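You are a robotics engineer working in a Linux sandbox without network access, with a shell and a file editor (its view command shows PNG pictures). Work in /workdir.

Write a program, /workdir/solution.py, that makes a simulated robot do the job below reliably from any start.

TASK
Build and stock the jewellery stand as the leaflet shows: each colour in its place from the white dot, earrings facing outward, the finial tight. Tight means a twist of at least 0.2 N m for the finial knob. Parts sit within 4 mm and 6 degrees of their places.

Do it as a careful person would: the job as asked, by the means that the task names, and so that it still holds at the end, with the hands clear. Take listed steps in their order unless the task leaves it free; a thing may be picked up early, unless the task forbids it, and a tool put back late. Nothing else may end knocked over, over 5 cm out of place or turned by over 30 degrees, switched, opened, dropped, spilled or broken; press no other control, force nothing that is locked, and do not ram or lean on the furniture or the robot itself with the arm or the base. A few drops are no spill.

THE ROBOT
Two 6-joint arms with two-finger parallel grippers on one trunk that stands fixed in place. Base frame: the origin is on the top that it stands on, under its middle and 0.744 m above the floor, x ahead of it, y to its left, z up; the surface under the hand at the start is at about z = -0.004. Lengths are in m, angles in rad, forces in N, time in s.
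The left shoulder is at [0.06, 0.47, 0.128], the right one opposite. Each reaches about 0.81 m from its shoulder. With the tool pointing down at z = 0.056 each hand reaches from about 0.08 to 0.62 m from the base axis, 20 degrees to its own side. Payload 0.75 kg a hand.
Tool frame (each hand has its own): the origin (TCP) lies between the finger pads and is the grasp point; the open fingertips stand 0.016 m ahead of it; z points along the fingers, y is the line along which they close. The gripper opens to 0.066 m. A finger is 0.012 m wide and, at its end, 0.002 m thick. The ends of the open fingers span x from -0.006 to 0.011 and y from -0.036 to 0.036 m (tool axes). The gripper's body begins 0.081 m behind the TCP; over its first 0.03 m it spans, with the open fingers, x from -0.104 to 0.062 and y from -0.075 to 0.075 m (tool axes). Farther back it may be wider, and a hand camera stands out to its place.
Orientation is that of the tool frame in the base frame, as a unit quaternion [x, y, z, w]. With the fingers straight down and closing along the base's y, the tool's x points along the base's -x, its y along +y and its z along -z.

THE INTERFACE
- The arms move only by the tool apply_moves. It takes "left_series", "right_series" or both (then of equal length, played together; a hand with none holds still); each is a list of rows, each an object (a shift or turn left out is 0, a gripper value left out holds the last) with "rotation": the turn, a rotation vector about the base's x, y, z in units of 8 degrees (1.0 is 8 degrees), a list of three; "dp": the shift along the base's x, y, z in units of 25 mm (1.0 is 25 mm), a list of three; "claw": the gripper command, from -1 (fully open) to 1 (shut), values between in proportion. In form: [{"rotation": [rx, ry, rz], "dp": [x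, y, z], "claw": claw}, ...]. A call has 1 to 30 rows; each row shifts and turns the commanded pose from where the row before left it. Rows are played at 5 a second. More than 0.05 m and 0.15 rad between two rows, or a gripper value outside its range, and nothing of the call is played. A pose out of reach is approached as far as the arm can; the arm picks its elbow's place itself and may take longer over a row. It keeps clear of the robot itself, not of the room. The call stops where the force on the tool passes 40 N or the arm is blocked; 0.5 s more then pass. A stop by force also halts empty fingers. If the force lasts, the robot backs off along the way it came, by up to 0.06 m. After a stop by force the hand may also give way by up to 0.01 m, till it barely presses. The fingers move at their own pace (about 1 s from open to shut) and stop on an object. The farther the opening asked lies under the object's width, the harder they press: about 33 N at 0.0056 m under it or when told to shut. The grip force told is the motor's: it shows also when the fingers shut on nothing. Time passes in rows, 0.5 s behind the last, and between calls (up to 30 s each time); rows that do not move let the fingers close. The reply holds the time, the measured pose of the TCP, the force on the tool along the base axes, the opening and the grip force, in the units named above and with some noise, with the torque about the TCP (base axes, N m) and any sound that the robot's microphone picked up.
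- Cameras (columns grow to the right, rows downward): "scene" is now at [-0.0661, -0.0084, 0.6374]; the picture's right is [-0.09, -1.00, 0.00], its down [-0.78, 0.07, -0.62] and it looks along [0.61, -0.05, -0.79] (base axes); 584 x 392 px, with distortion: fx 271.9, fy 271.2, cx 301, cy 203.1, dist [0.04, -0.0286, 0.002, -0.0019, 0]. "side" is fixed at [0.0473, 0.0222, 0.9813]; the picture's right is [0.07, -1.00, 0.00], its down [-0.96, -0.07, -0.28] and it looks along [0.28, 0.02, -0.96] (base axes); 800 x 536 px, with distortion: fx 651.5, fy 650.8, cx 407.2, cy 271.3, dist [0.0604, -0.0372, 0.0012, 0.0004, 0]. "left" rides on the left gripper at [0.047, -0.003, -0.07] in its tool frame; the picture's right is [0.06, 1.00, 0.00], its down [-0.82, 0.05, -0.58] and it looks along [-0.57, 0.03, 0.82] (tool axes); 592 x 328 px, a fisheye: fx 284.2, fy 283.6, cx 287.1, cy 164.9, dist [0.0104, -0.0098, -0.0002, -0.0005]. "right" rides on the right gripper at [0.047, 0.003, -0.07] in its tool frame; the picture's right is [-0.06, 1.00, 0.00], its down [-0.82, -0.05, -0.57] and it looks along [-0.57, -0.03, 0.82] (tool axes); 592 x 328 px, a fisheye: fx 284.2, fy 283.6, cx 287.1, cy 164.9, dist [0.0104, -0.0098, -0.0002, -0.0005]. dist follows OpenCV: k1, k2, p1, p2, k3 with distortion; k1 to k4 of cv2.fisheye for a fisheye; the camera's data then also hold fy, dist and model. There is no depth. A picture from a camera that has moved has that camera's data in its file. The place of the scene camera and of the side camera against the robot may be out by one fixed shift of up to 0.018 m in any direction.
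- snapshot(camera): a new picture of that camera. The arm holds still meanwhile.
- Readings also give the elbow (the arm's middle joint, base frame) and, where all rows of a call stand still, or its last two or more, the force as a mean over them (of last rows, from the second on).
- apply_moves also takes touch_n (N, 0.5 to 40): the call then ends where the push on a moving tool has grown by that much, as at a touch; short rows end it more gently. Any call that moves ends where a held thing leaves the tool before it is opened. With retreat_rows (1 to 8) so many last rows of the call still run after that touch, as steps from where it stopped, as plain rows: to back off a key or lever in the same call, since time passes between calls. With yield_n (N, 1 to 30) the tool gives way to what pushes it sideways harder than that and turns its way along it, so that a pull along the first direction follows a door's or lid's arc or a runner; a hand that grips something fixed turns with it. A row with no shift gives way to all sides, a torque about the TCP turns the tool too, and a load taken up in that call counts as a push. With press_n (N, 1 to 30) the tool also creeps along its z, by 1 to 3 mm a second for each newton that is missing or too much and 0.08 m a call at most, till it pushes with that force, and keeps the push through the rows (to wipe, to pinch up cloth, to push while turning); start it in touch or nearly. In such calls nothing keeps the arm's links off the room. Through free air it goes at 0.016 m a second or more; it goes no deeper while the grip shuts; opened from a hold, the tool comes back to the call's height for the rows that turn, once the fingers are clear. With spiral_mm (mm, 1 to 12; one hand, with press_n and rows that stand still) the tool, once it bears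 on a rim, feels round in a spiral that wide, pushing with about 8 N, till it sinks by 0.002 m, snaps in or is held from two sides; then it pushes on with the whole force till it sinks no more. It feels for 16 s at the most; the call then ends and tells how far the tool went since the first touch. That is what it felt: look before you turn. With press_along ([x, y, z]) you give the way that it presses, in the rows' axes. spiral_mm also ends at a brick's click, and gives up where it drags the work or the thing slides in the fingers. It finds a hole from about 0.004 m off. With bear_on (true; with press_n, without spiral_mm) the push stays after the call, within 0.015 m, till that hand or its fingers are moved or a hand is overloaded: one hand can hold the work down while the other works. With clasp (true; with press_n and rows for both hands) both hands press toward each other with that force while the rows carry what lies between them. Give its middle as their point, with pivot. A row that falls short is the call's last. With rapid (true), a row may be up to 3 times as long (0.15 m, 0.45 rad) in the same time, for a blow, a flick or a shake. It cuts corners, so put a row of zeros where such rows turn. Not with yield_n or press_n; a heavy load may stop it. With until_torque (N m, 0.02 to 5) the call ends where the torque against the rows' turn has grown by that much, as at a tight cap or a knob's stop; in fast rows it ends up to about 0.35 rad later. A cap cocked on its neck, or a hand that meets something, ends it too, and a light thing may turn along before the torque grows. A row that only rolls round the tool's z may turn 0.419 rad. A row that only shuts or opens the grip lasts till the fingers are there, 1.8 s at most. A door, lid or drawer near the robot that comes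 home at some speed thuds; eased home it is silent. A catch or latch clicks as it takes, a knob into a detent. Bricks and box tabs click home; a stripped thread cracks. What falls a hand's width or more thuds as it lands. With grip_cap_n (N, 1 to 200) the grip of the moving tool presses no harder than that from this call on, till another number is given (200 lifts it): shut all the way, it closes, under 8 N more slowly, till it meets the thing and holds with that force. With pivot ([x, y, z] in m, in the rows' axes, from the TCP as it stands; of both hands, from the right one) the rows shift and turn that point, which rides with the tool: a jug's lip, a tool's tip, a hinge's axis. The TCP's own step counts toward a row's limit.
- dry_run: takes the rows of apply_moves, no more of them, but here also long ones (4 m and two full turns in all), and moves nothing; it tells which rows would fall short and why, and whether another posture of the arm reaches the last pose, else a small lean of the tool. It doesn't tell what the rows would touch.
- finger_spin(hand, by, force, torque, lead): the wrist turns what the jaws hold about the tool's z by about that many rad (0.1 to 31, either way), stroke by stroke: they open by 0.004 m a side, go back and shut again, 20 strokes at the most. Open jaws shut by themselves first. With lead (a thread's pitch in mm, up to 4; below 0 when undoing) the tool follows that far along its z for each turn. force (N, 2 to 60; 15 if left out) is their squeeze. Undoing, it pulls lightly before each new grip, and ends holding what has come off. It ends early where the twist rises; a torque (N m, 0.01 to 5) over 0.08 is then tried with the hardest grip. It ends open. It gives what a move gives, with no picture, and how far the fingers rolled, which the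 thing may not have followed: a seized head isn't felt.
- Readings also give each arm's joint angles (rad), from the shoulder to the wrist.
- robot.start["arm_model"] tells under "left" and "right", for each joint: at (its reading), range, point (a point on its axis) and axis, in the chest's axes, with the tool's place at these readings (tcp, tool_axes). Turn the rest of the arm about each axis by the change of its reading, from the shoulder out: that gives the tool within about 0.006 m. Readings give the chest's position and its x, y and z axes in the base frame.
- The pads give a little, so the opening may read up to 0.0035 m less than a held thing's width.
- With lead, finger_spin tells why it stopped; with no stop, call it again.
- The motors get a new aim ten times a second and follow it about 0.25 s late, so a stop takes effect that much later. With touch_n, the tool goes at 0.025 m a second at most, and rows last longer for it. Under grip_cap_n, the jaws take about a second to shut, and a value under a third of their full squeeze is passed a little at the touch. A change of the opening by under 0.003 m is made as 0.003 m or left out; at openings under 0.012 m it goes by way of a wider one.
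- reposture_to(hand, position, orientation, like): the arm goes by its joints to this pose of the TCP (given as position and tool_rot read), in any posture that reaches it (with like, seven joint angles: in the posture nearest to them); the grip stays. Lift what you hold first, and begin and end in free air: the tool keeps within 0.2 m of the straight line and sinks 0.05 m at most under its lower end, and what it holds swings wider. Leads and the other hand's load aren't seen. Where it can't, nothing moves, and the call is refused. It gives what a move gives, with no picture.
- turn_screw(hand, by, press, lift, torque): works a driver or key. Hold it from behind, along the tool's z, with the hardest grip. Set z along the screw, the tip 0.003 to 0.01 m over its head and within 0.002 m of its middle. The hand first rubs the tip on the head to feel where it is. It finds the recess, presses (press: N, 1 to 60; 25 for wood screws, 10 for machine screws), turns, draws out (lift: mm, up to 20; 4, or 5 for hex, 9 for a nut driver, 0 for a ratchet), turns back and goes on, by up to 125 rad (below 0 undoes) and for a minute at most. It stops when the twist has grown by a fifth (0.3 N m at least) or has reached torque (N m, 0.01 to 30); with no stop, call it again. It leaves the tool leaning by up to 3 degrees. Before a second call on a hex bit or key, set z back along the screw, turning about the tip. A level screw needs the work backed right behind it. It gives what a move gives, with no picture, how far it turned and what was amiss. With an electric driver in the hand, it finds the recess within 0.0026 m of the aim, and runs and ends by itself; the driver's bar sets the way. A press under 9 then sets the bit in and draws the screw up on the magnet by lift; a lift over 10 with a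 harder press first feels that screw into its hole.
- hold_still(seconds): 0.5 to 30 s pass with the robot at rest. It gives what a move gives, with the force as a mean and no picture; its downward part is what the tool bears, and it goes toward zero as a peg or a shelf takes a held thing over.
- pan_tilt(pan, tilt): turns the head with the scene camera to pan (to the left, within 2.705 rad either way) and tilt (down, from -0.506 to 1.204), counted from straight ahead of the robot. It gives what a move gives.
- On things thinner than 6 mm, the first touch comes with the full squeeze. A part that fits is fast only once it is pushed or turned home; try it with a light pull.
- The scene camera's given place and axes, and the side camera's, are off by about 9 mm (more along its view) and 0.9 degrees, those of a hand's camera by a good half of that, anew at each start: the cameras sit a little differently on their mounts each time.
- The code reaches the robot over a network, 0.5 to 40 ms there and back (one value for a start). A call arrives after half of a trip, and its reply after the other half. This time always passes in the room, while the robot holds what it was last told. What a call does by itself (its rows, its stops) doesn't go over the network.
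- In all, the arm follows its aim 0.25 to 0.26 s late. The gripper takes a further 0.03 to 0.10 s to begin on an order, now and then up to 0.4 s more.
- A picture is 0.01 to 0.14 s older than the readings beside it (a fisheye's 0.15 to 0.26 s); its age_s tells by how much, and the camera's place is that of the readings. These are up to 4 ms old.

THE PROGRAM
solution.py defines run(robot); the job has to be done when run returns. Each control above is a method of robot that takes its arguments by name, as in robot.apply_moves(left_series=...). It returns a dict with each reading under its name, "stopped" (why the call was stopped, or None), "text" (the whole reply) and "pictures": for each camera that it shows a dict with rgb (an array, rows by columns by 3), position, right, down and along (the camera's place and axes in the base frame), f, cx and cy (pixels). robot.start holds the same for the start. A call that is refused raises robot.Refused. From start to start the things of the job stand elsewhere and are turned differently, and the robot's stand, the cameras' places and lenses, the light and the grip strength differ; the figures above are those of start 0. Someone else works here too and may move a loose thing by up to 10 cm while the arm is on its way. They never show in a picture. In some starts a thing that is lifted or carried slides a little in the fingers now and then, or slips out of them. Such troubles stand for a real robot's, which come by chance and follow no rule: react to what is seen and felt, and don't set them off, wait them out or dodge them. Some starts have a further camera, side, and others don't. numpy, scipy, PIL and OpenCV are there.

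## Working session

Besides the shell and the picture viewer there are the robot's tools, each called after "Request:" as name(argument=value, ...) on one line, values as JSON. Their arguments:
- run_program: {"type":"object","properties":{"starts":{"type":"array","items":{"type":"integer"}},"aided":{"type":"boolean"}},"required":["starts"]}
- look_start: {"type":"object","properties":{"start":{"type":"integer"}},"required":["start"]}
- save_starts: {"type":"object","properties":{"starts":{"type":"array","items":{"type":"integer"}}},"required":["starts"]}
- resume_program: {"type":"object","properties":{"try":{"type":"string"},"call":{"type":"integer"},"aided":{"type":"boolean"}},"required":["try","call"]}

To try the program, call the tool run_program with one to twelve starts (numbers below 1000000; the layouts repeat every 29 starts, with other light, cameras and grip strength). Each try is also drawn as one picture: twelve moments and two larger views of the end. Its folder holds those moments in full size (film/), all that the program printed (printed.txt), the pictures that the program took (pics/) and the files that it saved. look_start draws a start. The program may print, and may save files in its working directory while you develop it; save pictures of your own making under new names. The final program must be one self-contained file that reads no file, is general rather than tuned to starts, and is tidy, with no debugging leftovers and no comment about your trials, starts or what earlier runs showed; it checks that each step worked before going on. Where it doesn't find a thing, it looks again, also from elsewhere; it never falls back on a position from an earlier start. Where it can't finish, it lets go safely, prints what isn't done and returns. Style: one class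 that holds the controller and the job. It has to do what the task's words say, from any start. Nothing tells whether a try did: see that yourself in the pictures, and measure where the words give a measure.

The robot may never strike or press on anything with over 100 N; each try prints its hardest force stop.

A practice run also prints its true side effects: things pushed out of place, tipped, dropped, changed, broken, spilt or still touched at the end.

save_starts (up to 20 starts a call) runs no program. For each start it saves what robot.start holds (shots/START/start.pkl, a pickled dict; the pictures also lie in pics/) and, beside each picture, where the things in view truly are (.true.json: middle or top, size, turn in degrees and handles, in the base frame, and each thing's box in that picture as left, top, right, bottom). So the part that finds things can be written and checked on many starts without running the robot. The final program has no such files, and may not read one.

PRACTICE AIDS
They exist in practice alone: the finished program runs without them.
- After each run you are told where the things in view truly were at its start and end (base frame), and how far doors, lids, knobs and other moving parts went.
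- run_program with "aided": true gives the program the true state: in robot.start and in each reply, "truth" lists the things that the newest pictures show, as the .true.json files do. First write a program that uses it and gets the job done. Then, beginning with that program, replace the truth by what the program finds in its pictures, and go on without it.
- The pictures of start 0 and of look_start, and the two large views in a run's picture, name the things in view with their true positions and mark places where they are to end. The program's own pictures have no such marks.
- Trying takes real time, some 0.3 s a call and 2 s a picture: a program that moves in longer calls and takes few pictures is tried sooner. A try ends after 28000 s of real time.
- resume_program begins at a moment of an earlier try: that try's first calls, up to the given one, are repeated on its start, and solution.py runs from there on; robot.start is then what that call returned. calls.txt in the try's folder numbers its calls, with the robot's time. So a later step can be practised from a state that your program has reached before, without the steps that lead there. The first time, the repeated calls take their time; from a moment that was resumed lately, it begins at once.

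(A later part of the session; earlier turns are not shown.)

```bash
cd /workdir/dev; cat src/1_geom.py src/2_shapes.py src/3z_job.py
```

```text
"""Builds and stocks the jewellery stand.

The parts are found and measured by fitting the edges of their shapes to camera pictures.
One Kalman filter holds their poses together with the errors of the arms and cameras.
Each part is looked at before it is taken, in the fingers, and again once it is let go.
"""
from contextlib import contextmanager, suppress
from itertools import islice
from types import SimpleNamespace as Record

import cv2
import numpy as np
from scipy.optimize import linear_sum_assignment
from scipy.spatial.distance import cdist
from scipy.spatial.transform import Rotation

MM, DEG = 1e-3, np.pi / 180
UP = np.array([0.0, 0.0, 1.0])


# Poses are 4 x 4 matrices; these helpers take single ones or stacks of them.

def norm(v):
    return np.sqrt(np.einsum("...i,...i", v, v))


def unit(v):
    return v / (norm(v)[..., None] + 1e-12)


def frame(p=(0, 0, 0), R=np.eye(3)):
    p = np.asarray(p, float)
    M = np.zeros(np.broadcast_shapes(p.shape[:-1], R.shape[:-2]) + (4, 4))
    M[..., :3, :3], M[..., :3, 3], M[..., 3, 3] = R, p, 1
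    return M


def turn(axis, angle):
    i, j = (axis + 1) % 3, (axis + 2) % 3
    M = np.zeros(np.shape(angle) + (4, 4)) + np.eye(4)
    M[..., i, i] = M[..., j, j] = np.cos(angle)
    M[..., j, i], M[..., i, j] = np.sin(angle), -np.sin(angle)
    return M


def motion(x):
    """The pose for a shift and a rotation vector, given as six numbers."""
    x = np.array(x, float)
    R = Rotation.from_rotvec(x[..., 3:].reshape(-1, 3)).as_matrix()
    return frame(x[..., :3], R.reshape(x.shape[:-1] + (3, 3)))


def twist(M):
    """The shift and rotation vector of a pose."""
    w = Rotation.from_matrix(M[..., :3, :3].reshape(-1, 3, 3)).as_rotvec()
    return np.concatenate([M[..., :3, 3], w.reshape(M.shape[:-2] + (3,))], -1)


def inverse(M):
    R = np.swapaxes(M[..., :3, :3], -1, -2)
    return frame(-(R @ M[..., :3, 3:])[..., 0], R)


def carry(M, points):
    """Points (n x 3) moved by a pose, or by each pose of a stack."""
    return points @ np.swapaxes(M[..., :3, :3], -1, -2) + M[..., None, :3, 3]


def heading(v):
    return np.arctan2(v[..., 1], v[..., 0])


def lean(M):
    return np.arccos(np.clip(M[..., 2, 2], -1, 1))


# The arm: waist, shoulder, elbow, forearm roll, wrist pitch and wrist roll.

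JOINTS = [0, 1, 3, 4, 5, 6]
UPPER_ARM, CRANK, FOREARM, HAND = 0.30594, 0.1974, 0.3, 0.1998
LOWER = np.array([-1.9, -1.3, 0.5, -2.7, 0.2, -2.95])
UPPER = np.array([1.9, 1.17, 2.95, 2.7, 2.12, 2.95])
WEIGHTS = (0, 0, 8, 8.3, 0, 3.2)
GIVE = np.array([0, 3.4, 1.7, 12, 8, 0]) * 1e-3
FRICTION_LAG = np.array([2.5, 15.5, 7.5, 2, 3.5, 3]) * 1e-3
WIDEST = 0.066
PAD = np.array([4, 0, 10.5]) * MM
HEAD = np.array([-0.1, 0, 0.6])
PARKED = np.array([-0.1, -0.55, 1.7, 0, 1.8, 0])
SHOWING = np.array([1.15, -0.15, 1.35, 0, 1.9, 0])
OFFERING = np.array([1.15, -0.35, 1.95, 0, 0.35, 0])

# Balls (x, y, z, radius in mm) that cover a shut finger and the rest of the hand.
FINGER_BALLS = np.array([[1, 1.2, 13.5, 2], [7.5, 1.2, 13.5, 2], [-1, 3, 6, 3], [8, 3, 6, 3], [-3, 5.5, -3, 5],
                         [8, 6, -3, 5], [-6, 9, -15, 7], [9, 9, -15, 7], [-10, 13, -30, 10], [9, 13, -30, 10],
                         [-16, 16, -50, 14], [13, 16, -50, 14], [-18, 16, -70, 15], [10, 16, -70, 15]]) * MM
HAND_BALLS = np.array([[0, -55, -103, 27], [0, -20, -103, 27], [0, 20, -103, 27], [0, 55, -103, 27],
                       [50, 0, -79, 14], [40, 0, -100, 15], [-80, 0, -103, 30], [-45, 0, -125, 22],
                       [0, 0, -140, 40], [0, 0, -195, 55]]) * MM


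def links(shoulder, q):
    """The frames of the six links for joint angles q; the last one is the tool's."""
    q = np.moveaxis(np.asarray(q, float), -1, 0)
    waist = shoulder @ turn(2, q[0])
    upper = waist @ turn(1, q[1] + CRANK)
    fore = upper @ frame(UP * UPPER_ARM) @ turn(1, q[2] - CRANK)
    wrist = fore @ frame(UP * FOREARM) @ turn(2, q[3])
    hand = wrist @ turn(1, q[4])
    return [waist, upper, fore, wrist, hand, hand @ frame(UP * HAND) @ turn(2, q[5])]


def joints(M):
    """Joint angles for tool poses in the shoulder's axes, elbow up. A pose out of reach gives angles out of range."""
    wrist = M[..., :3, 3] - HAND * M[..., :3, 2]
    d, waist = norm(wrist), heading(wrist)
    slope = np.arccos(wrist[..., 2] / d)
    spare = UPPER_ARM ** 2 - FOREARM ** 2
    upper = slope - np.arccos(np.clip((d * d + spare) / (2 * UPPER_ARM * d), -1, 1)) - CRANK
    fore = slope + np.arccos(np.clip((d * d - spare) / (2 * FOREARM * d), -1, 1))
    R = turn(1, -fore) @ turn(2, -waist) @ M
    roll = np.arctan2(R[..., 2, 1], -R[..., 2, 0])
    return np.stack([waist, upper, fore - upper, heading(R[..., :3, 2]), lean(R), roll], -1)


def slack(q):
    """How far the joints are from the nearest limit."""
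    return np.minimum(q - LOWER, UPPER - q).min(-1)


def droop(q):
    """How far the joints give way under the arm's weight."""
    frames = links(np.eye(4), q[..., None, :] + np.eye(7, 6, -1) * 1e-4)
    energy = sum(weight * M[..., 2, 3] for weight, M in zip(WEIGHTS, frames))
    return GIVE * (energy[..., :1] - energy[..., 1:]) / 1e-4


def approaches(tilts, ways=range(0, 360, 15)):
    """Tool orientations: fingers down, turned several ways, and tilted about the closing line (degrees)."""
    return turn(2, np.array(ways) * DEG)[:, None] @ turn(1, np.pi + np.array(tilts) * DEG)


def raised(tool, height):
    """A tool pose drawn back as nearly upward as the fingers' faces allow."""
    return frame(unit(UP - tool[..., :3, 1] * tool[..., 2:3, 1]) * height) @ tool
# Shapes, in mm at nominal size, standing on z = 0. A solid is a box (1, half x, half y, z0, z1) or a
# frustum (0, r0, r1, z0, z1). An edge sample is (point, tangent, polarity, length); polarity 1 marks
# the rim of a darker patch and -1 that of a lighter one.

def line(a, b, step, polarity=0):
    a, b = np.array(a, float), np.array(b, float)
    n = int(np.ceil(norm(b - a) / step))
    t = (np.arange(n)[:, None] + 0.75) / (n + 0.5)
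    return np.c_[a + (b - a) * t, np.tile(np.r_[unit(b - a), polarity, norm(b - a) / n], (n, 1))]


def circle(r, z, step, polarity=0):
    n = max(10, int(2 * np.pi * r / step))
    a, one = (np.arange(n) + 0.5) * 2 * np.pi / n, np.ones(n)
    return np.c_[r * np.cos(a), r * np.sin(a), z * one, -np.sin(a), np.cos(a), 0 * one,
                 polarity * one, 2 * np.pi * r / n * one]


def oblong(x, y, z, step, polarity=0):
    corners = [(-x, -y, z), (x, -y, z), (x, y, z), (-x, y, z)]
    return np.vstack([line(corners[k - 1], corners[k], step, polarity) for k in range(4)])


def placed(M, edges):
    return np.c_[carry(M, edges[:, :3]), edges[:, 3:6] @ M[:3, :3].T, edges[:, 6:]]


def around(edges, radius, angles):
    """Copies of edges, set out at a radius in several directions."""
    return np.vstack([placed(turn(2, angle * DEG) @ frame((radius, 0, 0)), edges) for angle in angles])


def shape(step, folds, turned=(), boxes=(), marks=(), crease=0.3):
    """A shape that looks the same in so many turns about its z; 24 stands for a round one."""
    solids, edges, flanks = [(1, *box) for box in boxes], list(marks), [np.zeros((0, 8))]
    for x, y, z0, z1 in boxes:
        edges += [oblong(x, y, z, step) for z in (z0, z1)]
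        edges += [line((a, b, z0), (a, b, z1), step) for a in (-x, x) for b in (-y, y)]
    for profile in turned:
        slopes = np.r_[0, heading(np.diff(profile, axis=0)), np.pi]
        edges += [circle(r, z, step) for (r, z), bend in zip(profile, np.diff(slopes)) if bend > 0.5]
        for (r0, z0), (r1, z1) in zip(profile, profile[1:]):
            if z1 > z0:
                solids.append((0, r0, r1, z0, z1))
                flanks.append(line((r0, 0, z0), (r1, 0, z1), step))
    solids, metres = np.array(solids) * [1, MM, MM, MM, MM], [MM, MM, MM, 1, 1, 1, 1, MM]
    reach = np.where(solids[:, 0], norm(solids[:, 1:3]), solids[:, 1:3].max(1))
    return Record(solids=solids, edges=np.vstack(edges) * metres, flanks=np.vstack(flanks) * metres,
                  folds=folds, crease=crease, height=solids[:, 4].max(), radius=reach.max())


RACK_BOX, RACK_GRID = (105, 42.3, 0, 19), [(x, y) for x in (-72.4, 0, 72.4) for y in (-24, 24)]
SHAPES = {
    "base": shape(6, 6, [[(98.6, 1.8), (98.8, 25.5)]],
                  marks=[around(oblong(2, 20.9, 24.5, 4, 1), 71.9, range(0, 360, 60)), oblong(9.35, 9.35, 24.5, 3.3, 1)]),
    "post": shape(3, 4, [[(16, 18), (16, 21.5), (11, 30.5), (11, 91), (16, 99.5), (16, 103)], [(3, 191), (3, 200.7)]],
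                  [(9, 9, 0, 18), (6.1, 6.1, 103, 191)]),
    "tier": shape(4, 4, [[(58.5, 1.8), (58.5, 12.1), (13, 12.1), (13, 62)]],
                  marks=[oblong(6.3, 6.3, 62, 2.7, 1), around(circle(4.2, 12.1, 3, 1), 43.9, range(45, 360, 90))]),
    "cone": shape(2, 24, [[(3.8, 0), (3.8, 10), (12.45, 10), (12.45, 16), (7.6, 16), (7.6, 25), (5.6, 46.5), (3.1, 50)]]),
    "ring": shape(2, 24, [[(11.65, 0), (11.65, 10)]], marks=[circle(8.9, 10, 2)], crease=1.5),
    "sign": shape(3, 2, boxes=[(46, 11, 0, 26)], marks=[oblong(6.3, 6.3, 26, 2.3, 1)]),
    "card": shape(2, 1, boxes=[(20, 1.5, 0, 60)],
                  marks=[line((x, -1.5, z), (x, 1.5, z), 2) for x in (-20, 20) for z in (0, 60)] * 2),
    "finial": shape(2, 24, [[(9.8, 0), (9.8, 9.6), (8.5, 12), (13.4, 14.7), (13.4, 23.6), (4, 31.2)]]),
    "rack": shape(5, 2, boxes=[RACK_BOX], marks=[line((x - 20, y, 65), (x + 20, y, 65), 5) for x, y in RACK_GRID]),
    "block": shape(5, 2, boxes=[(82, 50, 0, 23.6)]),
    "trunk": shape(50, 24, [[(62, 0), (62, 20), (50, 20), (50, 70)]]),
    "neck": shape(50, 24, [[(28, 0), (28, 380)]]),
    "pedestal": shape(50, 4, [[(70, 0), (70, 160)]], [(105, 105, 0, 50)]),
}
RING_RIM, RING_HOLE = (circle(r, 10, 3)[:, :3] * MM for r in (10.2, 8.9))
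DOT = around(circle(3, 26.5, 2), 88.9, [270])[:, :3] * MM
RACK_SLOTS = frame(np.array([(x, y, 5) for x, y in RACK_GRID]) * MM)
CARD_HEAD = line((-14, 0, 53), (14, 0, 53), 3)[:, :3] * MM
EARRINGS = np.array([(x + aside, -2.5, z) for z in range(28, 37) for x in (-8.3, 8.3) for aside in (-8.3, 0, 8.3)]) * MM
HOOKS = np.array([(x + aside, -2.5, z) for z in range(42, 49) for x in (-9, -8, 8, 9) for aside in (-4, 0, 4)]) * MM


def leaflet(size):
    grid = [line((x, -1, 8), (x, -1, 256 * size), 15) for x in (-65 * size, 65 * size)]
    grid += [line((-192 * size, -1, z * size), (192 * size, -1, z * size), 15) for z in (89, 173, 256)]
    board = shape(15, 1, boxes=[(199 * size, 1, 0, 290 * size)], marks=grid, crease=0.8)
    return board, turn(2, -90 * DEG) @ turn(0, -27 * DEG), 60 * DEG


def grounded(form, M):
    """The pose in which a shape, turned like M, touches the ground with its middle over the origin."""
    M = frame(R=M[:3, :3]) @ frame(-UP * form.height / 2)
    return frame(-UP * carry(M, form.edges[:, :3])[:, 2].min()) @ M


def tipped(kind, axis, angle, period):
    return SHAPES[kind], grounded(SHAPES[kind], turn(axis, angle * DEG)), period * DEG


# The ways in which each kind may rest on the table: its shape, its pose, and the range of turns to search.
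RESTS = {kind: [(form, frame(), 2 * np.pi / form.folds)] for kind, form in SHAPES.items()}
RESTS["leaflet"] = [leaflet(1.055 ** k) for k in range(5)]
RESTS["block"] += [tipped("block", axis, 90, 180) for axis in (0, 1)]
RESTS["cone"] += [tipped("cone", 1, 102.5, 360)]
RESTS["post"] += [tipped("post", 1, 90, 360)]


def flips(form):
    """A shape's own pose, and that pose turned by half a turn about the z, x and y through its middle."""
    middle = frame(UP * form.height / 2)
    return middle @ np.array([frame()] + [turn(axis, np.pi) for axis in (2, 0, 1)]) @ inverse(middle)


def extent(form, rest):
    """How far a resting shape reaches out over the table."""
    return norm(carry(rest, form.edges[:, :3])[:, :2]).max()


def outline(form, eye):
    """The edge samples of a shape, with the flanks of its round solids as seen from eye."""
    r, _, z, dr, _, dz, polarity, length = np.tile(form.flanks, (2, 1)).T
    graze = (r + dr / dz * (eye[2] - z)) / (norm(eye[:2]) + 1e-9)
    a = heading(eye) + np.repeat([-1, 1], len(form.flanks)) * np.arccos(np.clip(graze, -1, 1))
    c, s = np.cos(a), np.sin(a)
    return np.vstack([form.edges, np.c_[r * c, r * s, z, dr * c, dr * s, dz, polarity, length * (abs(graze) < 0.97)]])


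def corners(solid):
    is_box, a, b, z0, z1 = solid
    if is_box:
        return np.array([(x, y, z) for x in (-a, a) for y in (-b, b) for z in (z0, z1)])
    return np.vstack([circle(a, z0, a / 2), circle(b, z1, b / 2)])[:, :3]


def blocked(solids, p, d, skin=0.1 * MM):
    """Which of the segments from p to p + d pass through one of the solids."""
    is_box, a, b, z0, z1 = solids.T[..., None]
    d = np.where(abs(d) < 1e-9, 1e-9, d)

    def between(k, low, high, t0, t1):
        u, v = (low + skin - p[:, k]) / d[:, k], (high - skin - p[:, k]) / d[:, k]
        return np.maximum(t0, np.minimum(u, v)), np.minimum(t1, np.maximum(u, v))

    t0, t1 = between(2, z0, z1, 0, 1)
    enter, leave = between(1, -b, b, *between(0, -a, a, t0, t1))
    speed, taper = norm(d[:, :2]), (b - a) / (z1 - z0)
    nearest = -(p[:, :2] * d[:, :2]).sum(1) / speed ** 2
    miss, growth = norm(p[:, :2] + d[:, :2] * nearest[:, None]), taper * d[:, 2]
    t = np.clip(nearest + growth * miss / speed / np.sqrt(np.maximum(speed ** 2 - growth ** 2, 1e-18)), t0, t1)
    inside = np.hypot(miss, speed * (t - nearest)) < a + taper * (p[:, 2] - z0) + growth * t - skin
    return np.where(is_box, enter < leave, (t0 < t1) & inside).any(0)


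def distance(solids, points):
    """The distance of each point from the nearest of the solids."""
    x, y, z = np.moveaxis(points, -1, 0)
    r, best = np.hypot(x, y), np.inf
    for is_box, a, b, z0, z1 in solids:
        level = np.clip(z, z0, z1)
        if is_box:
            aside = np.hypot(np.maximum(abs(x) - a, 0), np.maximum(abs(y) - b, 0))
        else:
            aside = np.maximum(r - a - (b - a) * (level - z0) / (z1 - z0), 0)
        best = np.minimum(best, aside ** 2 + (z - level) ** 2)
    return np.sqrt(best)
# The job, as the leaflet shows it. Angles count from the base's x, with the white dot at 270 degrees.

LARGE = {"leaflet": 1, "base": 1, "block": 1, "rack": 1, "tier": 1, "sign": 1, "post": 1}
SMALL = {"cone": 4, "ring": 4, "finial": 1}
NEAR = 0.33
CARD_COLOURS = {"green": (75, 130, 50), "blue": (45, 85, 150), "purple": (105, 50, 130),
                "yellow": (205, 165, 30), "orange": (210, 105, 25), "red": (175, 35, 35)}
RING_COLOURS = {"yellow": (215, 175, 65), "red": (180, 60, 45), "teal": (85, 120, 103), "white": (230, 215, 195)}


def grasp(height, width, tilts, ways=range(0, 360, 15), corner=0, edgewise=False):
    """A way to hold a part: the height and its width there (mm), and the tool's orientations (degrees).

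    With corner, tilted fingers hold it higher up, so that their corners reach no lower than upright ones.
    Edgewise, the very fingertips lift a card that lies flat, with too little force to bend it."""
    turns = approaches(sorted({sign * tilt for tilt in tilts for sign in (-1, 1)}), ways)
    heights = height + corner * abs(turns[..., 2, :1] * turns[..., 2, 2:3])
    pads = frame((UP * heights - 4.5 * edgewise * turns[..., :3, 2]) * MM) @ turns
    return Record(height=height * MM, width=width * MM, pads=pads, edgewise=edgewise, round=len(ways) > 4)


GRASPS = {"card": [grasp(56.5, 3, range(0, 61, 10), (0, 180), corner=4.8),
                   *(grasp(height, 40, (80, 90, 100), (90, 270), edgewise=True) for height in (30, 20, 40, 10, 50))],
          "post": [grasp(170, 12.2, range(0, 131, 10), range(0, 360, 90))],
          "tier": [grasp(50, 26, range(0, 91, 10))],
          "cone": [grasp(29, 14.8, range(0, 111, 10)), grasp(13, 24.9, range(120, 161, 10)),
                   grasp(3, 7.6, range(100, 161, 10))],
          "ring": [grasp(8.5, 23.3, range(0, 81, 10))],
          "sign": [grasp(16, 22, range(0, 81, 10), (0, 180))],
          "finial": [grasp(21, 26.8, range(0, 161, 10))]}
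PECKS = np.array([(0, 0, 0)] + [0.55 * MM * np.sqrt(k) * turn(2, 2.4 * k)[:3, 0] for k in range(14)])
CLEAR = 0.013
MEETING = (0.25, 0, 0.3)

# The sign of the hand's tilt at which its camera does not show a long part's foot.
BLIND_TILT = {"card": 1, "post": -1}


def part(kind, colour, parent, angle, radius, height, depth):
    """A part: its kind and colour, what it sits on, its place there (degrees, mm), and how deep it goes in."""
    place = turn(2, angle * DEG) @ frame((radius * MM, 0, height * MM)) @ turn(2, 90 * DEG * (kind == "card"))
    return Record(kind=kind, colour=colour, parent=parent, place=place, depth=depth * MM,
                  name=colour + " " + kind if colour else kind)


PEGS = (135, 45, 315, 225)
PARTS = [*(part("card", colour, "base", a, 71.9, 10.2, 15) for colour, a in zip(CARD_COLOURS, (60, 120, 180, 0, 300, 240))),
         part("post", None, "base", 0, 0, 6.5, 18),
         part("tier", None, "post", 0, 0, 102.6, 88.4),
         *(part("cone", None, "tier", a, 43.9, 1.8, 10) for a in PEGS),
         *(part("ring", colour, "tier", a, 43.9, 17.8, 34) for colour, a in zip(RING_COLOURS, PEGS)),
         part("sign", None, "post", 0, 0, 165.2, 26),
         part("finial", None, "post", 0, 0, 196, 4.8)]

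# The twist (N m) that the finial must take beyond the wrist's friction.
TIGHT = 0.22

# How far (mm, degrees) a thing may have been nudged on the table, have slid in the fingers, or sit off its seat.
NUDGE, SLIDE = (5, 5, 0, 0, 0, 6), (3, 0.2, 3, 1, 8, 1)
PLAY = {**dict.fromkeys(GRASPS, (0.5, 0.5, 0.5, 0.5, 0.5, 1)), "card": (0.6, 0.5, 0.4, 2.5, 0.7, 1),
        "ring": (0.9, 0.9, 0.5, 1, 1, 0), "finial": (0.7, 0.7, 2, 0.5, 0.5, 0)}
```

```bash
cd /workdir/dev; cat src/4_est.py src/5_move.py
```

```text
class Unfinished(Exception):
    """A step could not be done."""


class StandBuilder:
    """The controller and the job."""

    def __init__(self, robot):
        self.robot, self.reading = robot, robot.start
        self.rng, self.task, self.setbacks, self.tight = np.random.default_rng(0), None, 0, False
        self.clear()

    # What is known: the filter and what the cameras tell it.

    def clear(self):
        """Begins with no knowledge but that of the robot's own build."""
        self.state, self.covariance = np.zeros(0), np.zeros((0, 0))
        self.size = self.new_states([0.035])
        self.state[self.size] = 0.97
        self.table = Record(parent=None, index=self.new_states([0.008]))
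        self.head = Record(parent=None, index=self.new_states([0.01] * 6 + [1 * DEG] * 3))
        self.arms = [self.new_arm(name) for name in ("left", "right")]
        self.things, self.active = [], None
        self.cells = np.array([cell for cell in table_grid(0.01) if 0.08 < norm(cell) < 0.78])
        self.suspicion, self.hints, self.decoys, self.lost = np.zeros(len(self.cells)), [], [], None
        self.new_thing("trunk", self.table, frame(), [0] * 6)
        self.new_thing("neck", self.table, turn(1, -11 * DEG), [0] * 6)
        for arm in self.arms:
            self.new_thing("pedestal", self.table, frame(arm.shoulder[:3, 3] * [1, 1, 0]), [0] * 6)

    def new_states(self, sigma):
        index = len(self.state) + np.arange(len(sigma))
        self.state = np.pad(self.state, (0, len(sigma)))
        self.covariance = np.pad(self.covariance, (0, len(sigma)))
        self.covariance[index, index] = np.square(sigma)
        return index

    def new_arm(self, name):
        """An arm; its states are the joints' offsets, its own mount and its camera's mount."""
        model = self.robot.start["arm_model"][name]
        mirror = np.sign(model["axis"][0][2])
        sigma = np.repeat([1 * DEG, 2.2 * DEG, 4 * MM, 0.5 * DEG, 4 * MM, 8 * MM, 0.5 * DEG], [3, 3, 3, 3, 2, 1, 3])
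        arm = Record(name=name, parent=None, index=self.new_states(sigma), held=None, unsure=1,
                     signs=np.array([mirror, 1, 1, mirror, 1, mirror]), q=None, mount=None,
                     shoulder=frame(np.add(model["point"][1], self.reading["chest position"])))
        self.read(arm)
        arm.command, arm.waits = arm.q - droop(arm.q), PARKED * arm.signs
        return arm

    def read(self, arm):
        """Takes over the newest readings; the tool's position refines the coarser joint angles."""
        q = np.array(self.reading[arm.name + "_joint angles"])[JOINTS] * arm.signs
        tips = links(arm.shoulder, q + np.eye(7, 6, -1) * 1e-4)[-1][:, :3, 3]
        J = (tips[1:] - tips[0]) / 1e-4
        q += J @ np.linalg.solve(J.T @ J + 0.01 * np.eye(3), self.reading[arm.name + "_position"] - tips[0])
        if arm.q is not None:
            self.covariance[arm.index[:6], arm.index[:6]] += 0.001 ** 2 * abs(q - arm.q)
        arm.q, arm.opening, arm.squeeze = q, self.reading[arm.name + "_opening"], self.reading[arm.name + "_gripper_force"]
        arm.force = np.array(self.reading.get(arm.name + "_mean force", self.reading[arm.name + "_wrist_force"]))

    @property
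    def scale(self):
        return self.state[self.size[0]]

    def links(self, arm, q, state=None):
        """Where an arm's links truly are at the joint readings q."""
        x = (self.state if state is None else state)[..., arm.index]
        return links(arm.shoulder @ motion(x[..., 6:12]), q + x[..., :6])

    def joints(self, arm, pose):
        """The joint readings at which the tool truly has a pose."""
        x = self.state[arm.index]
        return joints(inverse(arm.shoulder @ motion(x[6:12])) @ pose) - x[:6]

    def pose(self, thing, state=None):
        """Where a thing, the table or an arm's tool truly is."""
        x = (self.state if state is None else state)[..., thing.index]
        if thing is self.table:
            return frame(x * UP)
        if thing.parent is None:
            return self.links(thing, thing.q, state)[-1]
        return self.pose(thing.parent, state) @ thing.pivot @ motion(x) @ thing.offset

    def eye(self, view, state=None):
        """Where the camera of a view truly was."""
        x = (self.state if state is None else state)[..., view.owner.index]
        if view.owner is self.head:
            return frame(x[..., :3]) @ view.mount @ motion(x[..., 3:])
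        return self.links(view.owner, view.q, state)[-1] @ view.mount @ motion(x[..., 12:18])

    def attach(self, thing, parent, pose, sigma, pivot=None):
        """From now on the thing rides on parent; it is at pose, give or take sigma (mm, degrees) about pivot."""
        pivot = frame(pose[:3, 3]) if pivot is None else pivot
        thing.parent, thing.pivot, thing.offset = parent, inverse(self.pose(parent)) @ pivot, inverse(pivot) @ pose
        self.state[thing.index] = self.covariance[thing.index] = self.covariance[:, thing.index] = 0
        self.doubt(thing, sigma)

    def doubt(self, thing, sigma):
        self.covariance[thing.index, thing.index] += (np.array(sigma) * np.repeat([MM, DEG], 3)) ** 2

    def new_thing(self, kind, parent, pose, sigma):
        thing = Record(kind=kind, form=RESTS[kind][0][0], index=self.new_states([0] * 6), colour=None,
                       evidence=0, seat=None, fitted=None, fallen=False)
        self.attach(thing, parent, pose, sigma)
        self.things.append(thing)
        return thing

    def snap(self, arm=None):
        """A new view from an arm's camera, or else from the head's."""
        name = arm.name if arm else "scene"
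        picture = self.robot.snapshot(camera=name)["pictures"][name]
        view = make_view(picture)
        view.owner, view.mount, view.time = arm or self.head, camera_pose(picture), self.reading["time"]
        if arm:
            view.q, view.mount = arm.q, inverse(links(arm.shoulder, arm.q)[-1]) @ view.mount
            if arm.mount is None and not self.measure_fingers(view):
                return view
            arm.mount = view.mount @ motion(self.state[arm.index[12:18]])
            finger = FINGER_HULL + [0, arm.opening / 2, 0]
            view.free[grown(silhouette(view, carry(inverse(arm.mount), [finger, finger * [1, -1, 1]])), 3)] = 0
        view.grain = grain(view)
        return view

    def measure_fingers(self, view):
        """The fingers in a hand camera's picture tell how the camera sits on its mount."""
        arm, edges = view.owner, []
        for side in (-1, 1):
            points = (FINGER_EDGE + [0, arm.opening / 2 / MM, 0]) * [1, side, 1]
            edges += [line(a, b, 1.5, -side) for a, b in zip(points, points[1:])]
        form = shape(9, 1, boxes=[(1, 1, -200, -199)], marks=edges)
        fingers = Record(kind="fingers", form=form, index=self.new_states([0] * 6))
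        self.attach(fingers, arm, self.pose(arm), [0.25] * 6)
        view.grain, merits = grain(view), {}
        for depth in np.arange(-4, 5) * 0.005:
            self.state[arm.index[14]] = depth
            found = self.match(view, fingers)
            merits[depth] = found.share - 0.03 * found.surprise
        self.state[arm.index[14]] = max(merits, key=merits.get)
        return self.measure(view, fingers, 0.65)

    def match(self, view, thing):
        """Fits a thing to a view, within what the filter holds possible."""
        index, link = [self.size, view.owner.index], thing
        while link:
            index, link = index + [link.index], link.parent
        index = np.unique(np.concatenate(index))
        states = np.tile(self.state, (len(index) + 1, 1))
        states[1 + np.arange(len(index)), index] += 1e-5
        M = inverse(self.eye(view, states)) @ self.pose(thing, states)
        if thing.kind != "fingers":
            M[:, :3, 3] /= states[:, self.size]
        J = twist(inverse(M[0]) @ M[1:]) / 1e-5
        cross = self.covariance[:, index] @ J
        spread = J.T @ cross[index] + np.diag(np.repeat([0.1 * MM, 0.1 * DEG], 3) ** 2)
        found = fit(view, thing.form, M[0], spread, self.screens(view, thing), self.rng)
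        found.cross, found.spread, found.share = cross, spread, found.share * (found.surprise < 5)
        return found

    def glimpse(self, view, thing, moved):
        """Fits a thing to a view as if it might have moved by about that much, and lets the filter learn nothing."""
        before = self.covariance.copy()
        self.doubt(thing, moved)
        found, self.covariance = self.match(view, thing), before
        return found

    def measure(self, view, thing, least=0.45, moved=None):
        """Lets the filter learn from a thing in a view, if enough of its edges are there. Tells whether they are,
        or gives None if it is out of view.

        With moved, it also tries whether the thing, or what it stands on, has moved by about that much."""
        found = self.match(view, thing)
        if moved:
            before = self.covariance.copy()
            self.doubt(self.root(thing), moved)
            other = self.match(view, thing)
            if other.share > max(found.share, least, 0.42) + 0.06:
                found = other
            else:
                self.covariance = before
        if found.share > least:
            self.state += found.cross @ np.linalg.solve(found.spread, found.twist)
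            gain = np.linalg.solve(np.eye(6) + found.information @ found.spread, found.information)
            self.covariance -= found.cross @ (gain + gain.T) @ found.cross.T / 2
        return bool(found.share > least) if found.length else None

    def root(self, thing):
        """The thing that stands on the table, or is held, and carries this one."""
        return self.root(thing.parent) if thing.parent and thing.parent.parent else thing

    def as_seen(self, view, thing):
        """A thing's pose in a camera's axes, as if it had its nominal size."""
        M = inverse(self.eye(view)) @ self.pose(thing)
        M[:3, 3] /= self.scale
        return M

    def sized(self, pose):
        return frame(pose[..., :3, 3] * self.scale, pose[..., :3, :3])

    def screens(self, view, thing):
        """The things that may hide this one: their solids and their poses as seen."""
        things = [thing] + [t for t in self.things if t is not thing]
        M = np.array([self.as_seen(view, t) for t in things])
        sizes = np.array([(t.form.radius, t.form.height / 2) for t in things])
        middles = M[:, :3, 3] + M[:, :3, 2] * sizes[:, 1:]
        widths = np.arcsin(np.minimum(norm(sizes) / norm(middles), 1))
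        near = unit(middles) @ unit(middles[0]) > np.cos(widths + widths[0])
        return [(t.form.solids, A) for t, A, n in zip(things, M, near) if n and t is not thing]
    # Moving the arms.

    def balls(self, arm, q, gap):
        """Centres and radii of balls that cover an arm, and what it holds, at joint readings q."""
        _, upper, fore, _, _, tool = self.links(arm, q)
        finger = FINGER_BALLS + [0, gap / 2, 0, 0]
        hand = np.vstack([finger, finger * [1, -1, 1, 1], HAND_BALLS])
        if arm.held:
            edges = arm.held.form.edges
            points = carry(self.grip(arm), edges[::1 + len(edges) // 30, :3] * self.scale)
            hand = np.vstack([hand, np.c_[points, np.zeros(len(points))]])
        along = np.outer([0.05, 0.11, 0.17, 0.23, 0.29], UP)
        centres = [carry(tool, hand[:, :3]), carry(fore, along), carry(upper, along[2:])]
        return np.concatenate(centres, -2), np.r_[hand[:, 3], [0.06] * 8]

    def room(self, arm, q, gap, ignore=(), floor=0.03, enough=0.04):
        """The free distance round an arm for each row of joint readings, up to enough."""
        centres, radii = self.balls(arm, q, gap)
        free = centres[..., 2] - radii - self.pose(self.table)[2, 3]
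        free = np.where(free > 0, np.minimum(free - floor, enough), free - 0.03)
        for thing in self.things:
            if thing is not arm.held and all(thing is not t for t in ignore):
                M, form = self.pose(thing), thing.form
                near = norm(centres - M[:3, 3] - M[:3, 2] * form.height / 2) - radii < \
                    np.hypot(form.radius, form.height / 2) + enough
                near[..., -3:] &= thing.kind != "pedestal"
                points = carry(inverse(M), centres[near]) / self.scale
                gaps = distance(form.solids, points) * self.scale - np.broadcast_to(radii, near.shape)[near]
                free[near] = np.minimum(free[near], gaps)
        others, sizes = self.balls(self.other(arm), self.other(arm).waits, WIDEST)
        gaps = cdist(centres.reshape(-1, 3), [HEAD, *others[sizes > 0.012]]) - [0.2, *sizes[sizes > 0.012]]
        return np.minimum(free, gaps.min(1).reshape(free.shape) - radii).min(-1)

    def other(self, arm):
        return self.arms[arm is self.arms[0]]

    def grip(self, arm):
        """The pose of the held thing in the tool's axes."""
        return inverse(self.pose(arm)) @ self.pose(arm.held)

    def play(self, arm, commands, gap=None, **options):
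        """Commands a list of joint angles, a row each. Tells whether the call ran to its end."""
        poses = links(arm.shoulder, np.vstack([arm.command, *commands]))[-1]
        shifts, turns = np.diff(poses[:, :3, 3], axis=0), twist(poses[1:] @ inverse(poses[:-1]))[:, 3:]
        rows = []
        for shift, rotation in zip(shifts.round(8), turns.round(8)):
            n = int(max(norm(shift) / 0.049, norm(rotation) / 0.148)) + 1
            rows += [{"dp": list(shift / n / 0.025), "rotation": list(rotation / n / (8 * DEG))} for _ in range(n)]
        if gap is not None:
            rows[0]["claw"] = float(np.clip(1 - 2 * gap / WIDEST, -1, 1))
        for first in range(0, len(rows), 30):
            self.take(self.robot.apply_moves(**{arm.name + "_series": rows[first:first + 30]}, **options))
            if self.reading["stopped"] or "out of reach" in self.reading["text"]:
                arm.command, arm.unsure = arm.q - droop(arm.q), 1
                self.check_hold(arm)
                return False
        arm.command = np.array(commands[-1])
        return True

    def take(self, reading):
        self.reading = reading
        for arm in self.arms:
            self.read(arm)

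    def follow(self, arm, path, gap=None, free=True, **options):
        """Moves through a list of joint readings, allowing for the joints' droop and friction."""
        commands, last, lag = [], arm.q, 0
        for q in path:
            lag, last = np.clip(lag + (q - last) / 0.0015, -1, 1), q
            commands.append(q - droop(q) + lag * FRICTION_LAG)
        arrived = self.play(arm, commands + commands[-1:] * 3, gap, **options)
        if arrived and free:
            arm.command += arm.unsure * (arm.q - path[-1])
            arm.unsure = max(0.3, arm.unsure * 0.7)
        return arrived

    def straight(self, arm, start, goal, step):
        """Joint readings along a straight way of the tool between two poses."""
        move = twist(inverse(start) @ goal)
        count = int(max(norm(move[:3]), 0.15 * norm(move[3:])) / step) + 1
        return self.joints(arm, start @ motion(np.outer(np.arange(1, count + 1) / count, move)))

    def slide(self, arm, goal, step=0.01, **options):
        """Moves the tool straight to a pose."""
        path = self.straight(arm, self.pose(arm), goal, step)
        if slack(path).min() < -0.1:
            raise Unfinished("the " + arm.name + " arm cannot reach")
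        return self.follow(arm, path, **options)

    def spaced(self, arm, stops, step=0.04):
        """Joint angles along straight runs between stops, about step apart at the tool."""
        path = []
        for a, b in zip(stops, stops[1:]):
            poses = links(arm.shoulder, np.linspace(a, b, 7))[-1]
            moves = 6 * twist(inverse(poses[:-1]) @ poses[1:])
            count = max(norm(moves[:, :3]).max(), 0.29 * norm(moves[:, 3:]).max(), 0.2 * abs(b - a).max()) / step
            path += list(np.linspace(a, b, int(count) + 2)[1:])

    def travel(self, arm, goal, gap=None):
        """Goes through free air to the joint readings goal."""
        if self.active not in (None, arm):
            self.park()
        gap = None if arm.held else gap
        self.active, widest = arm, max(arm.opening, gap or 0)
        ends = np.array([arm.q, goal])
        tips, rooms = self.links(arm, ends)[-1][:, :3, 3], self.room(arm, ends, widest)

        def is_free(a, b):
            run = self.spaced(arm, [a, b], 0.025)
            away = norm(self.links(arm, run)[-1][:, None, :3, 3] - tips)
            return (self.room(arm, run, widest) > np.minimum(0.035, (rooms - 0.004 + 0.15 * away).min(1))).all()

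        bends = ends
        for attempt in range(1, 400):
            if is_free(*bends):
                break
            detour = ends + self.rng.normal(size=(2, 6)) * 0.3 * (attempt > 6)
            detour[:, 1] -= 0.1 * (attempt % 7)
            bends = [new if is_free(end, new) else old for end, old, new in zip(ends, bends, detour.clip(LOWER, UPPER))]
        else:
            raise Unfinished("no free way for the " + arm.name + " arm")
        bends = [bend for bend, end in zip(bends, ends) if (bend != end).any()]
        *path, before, _ = arm.q, *self.spaced(arm, [arm.q, *bends, goal])
        if not self.follow(arm, path[1:] + [goal + (before - goal) * rest for rest in (1, 0.4, 0.1, 0)], gap):
            raise Unfinished("the " + arm.name + " arm was stopped on its way")

    def park(self):
        """One arm works at a time, while the other waits."""
        if self.active:
            self.travel(self.active, self.active.waits)
        self.active = None

    def viewpoints(self, arm, point, distances):
        """Joint readings, clear of everything, from which a hand's camera sees a point beyond the fingers."""
        sight = arm.mount[:3, 3] + np.outer(distances, [-np.sin(0.33), 0, np.cos(0.33)])
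        poses = frame(point) @ approaches(np.arange(-60, 61, 10))[:, :, None] @ frame(-sight)
        q = self.joints(arm, poses.reshape(-1, 4, 4))
        q = q[slack(q) > 0.1]
        return q[self.room(arm, q, WIDEST) > 0.036]

    def look_at(self, point, distance, whim=0.0, side=(0, 0, 0), slant=0.65, arms=None):
        """Takes a hand's camera to a slanting view of a point, from the given side if it can.

        With whim it picks the place more freely."""
        options = []
        for arm in arms or self.arms:
            q = self.viewpoints(arm, point, distance * np.array([1, 1.2, 1.5]))
            rays = (self.links(arm, q)[-1] @ arm.mount)[:, :3, 3] - point
            cost = 4 * abs(np.arccos(unit(rays)[:, 2]) - slant) + 3 * norm(rays) / distance + 0.3 * norm(q - arm.q)
            cost += 0.1 / slack(q) + whim * self.rng.random(len(q)) + 3 * self.hidden(point + 0.12 * rays, rays)
            cost += 3 * bool(arm.held) - 5 * unit(rays * [1, 1, 0]) @ side
            options += [(c, arm, joints) for c, joints in zip(cost, q)]
        if not options:
            raise Unfinished("no view of the place at %.2f, %.2f" % tuple(point[:2]))
        _, arm, q = min(options, key=lambda option: option[0])
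        self.travel(arm, q, WIDEST)
        return self.snap(arm)

    def hidden(self, points, rays):
        """Which of the rays from these points are blocked by some thing."""
        result = np.zeros(len(rays), bool)
        for thing in self.things:
            M = inverse(self.pose(thing)) / self.scale
            result |= blocked(thing.form.solids, carry(M, points), rays @ M[:3, :3].T)
        return result
```

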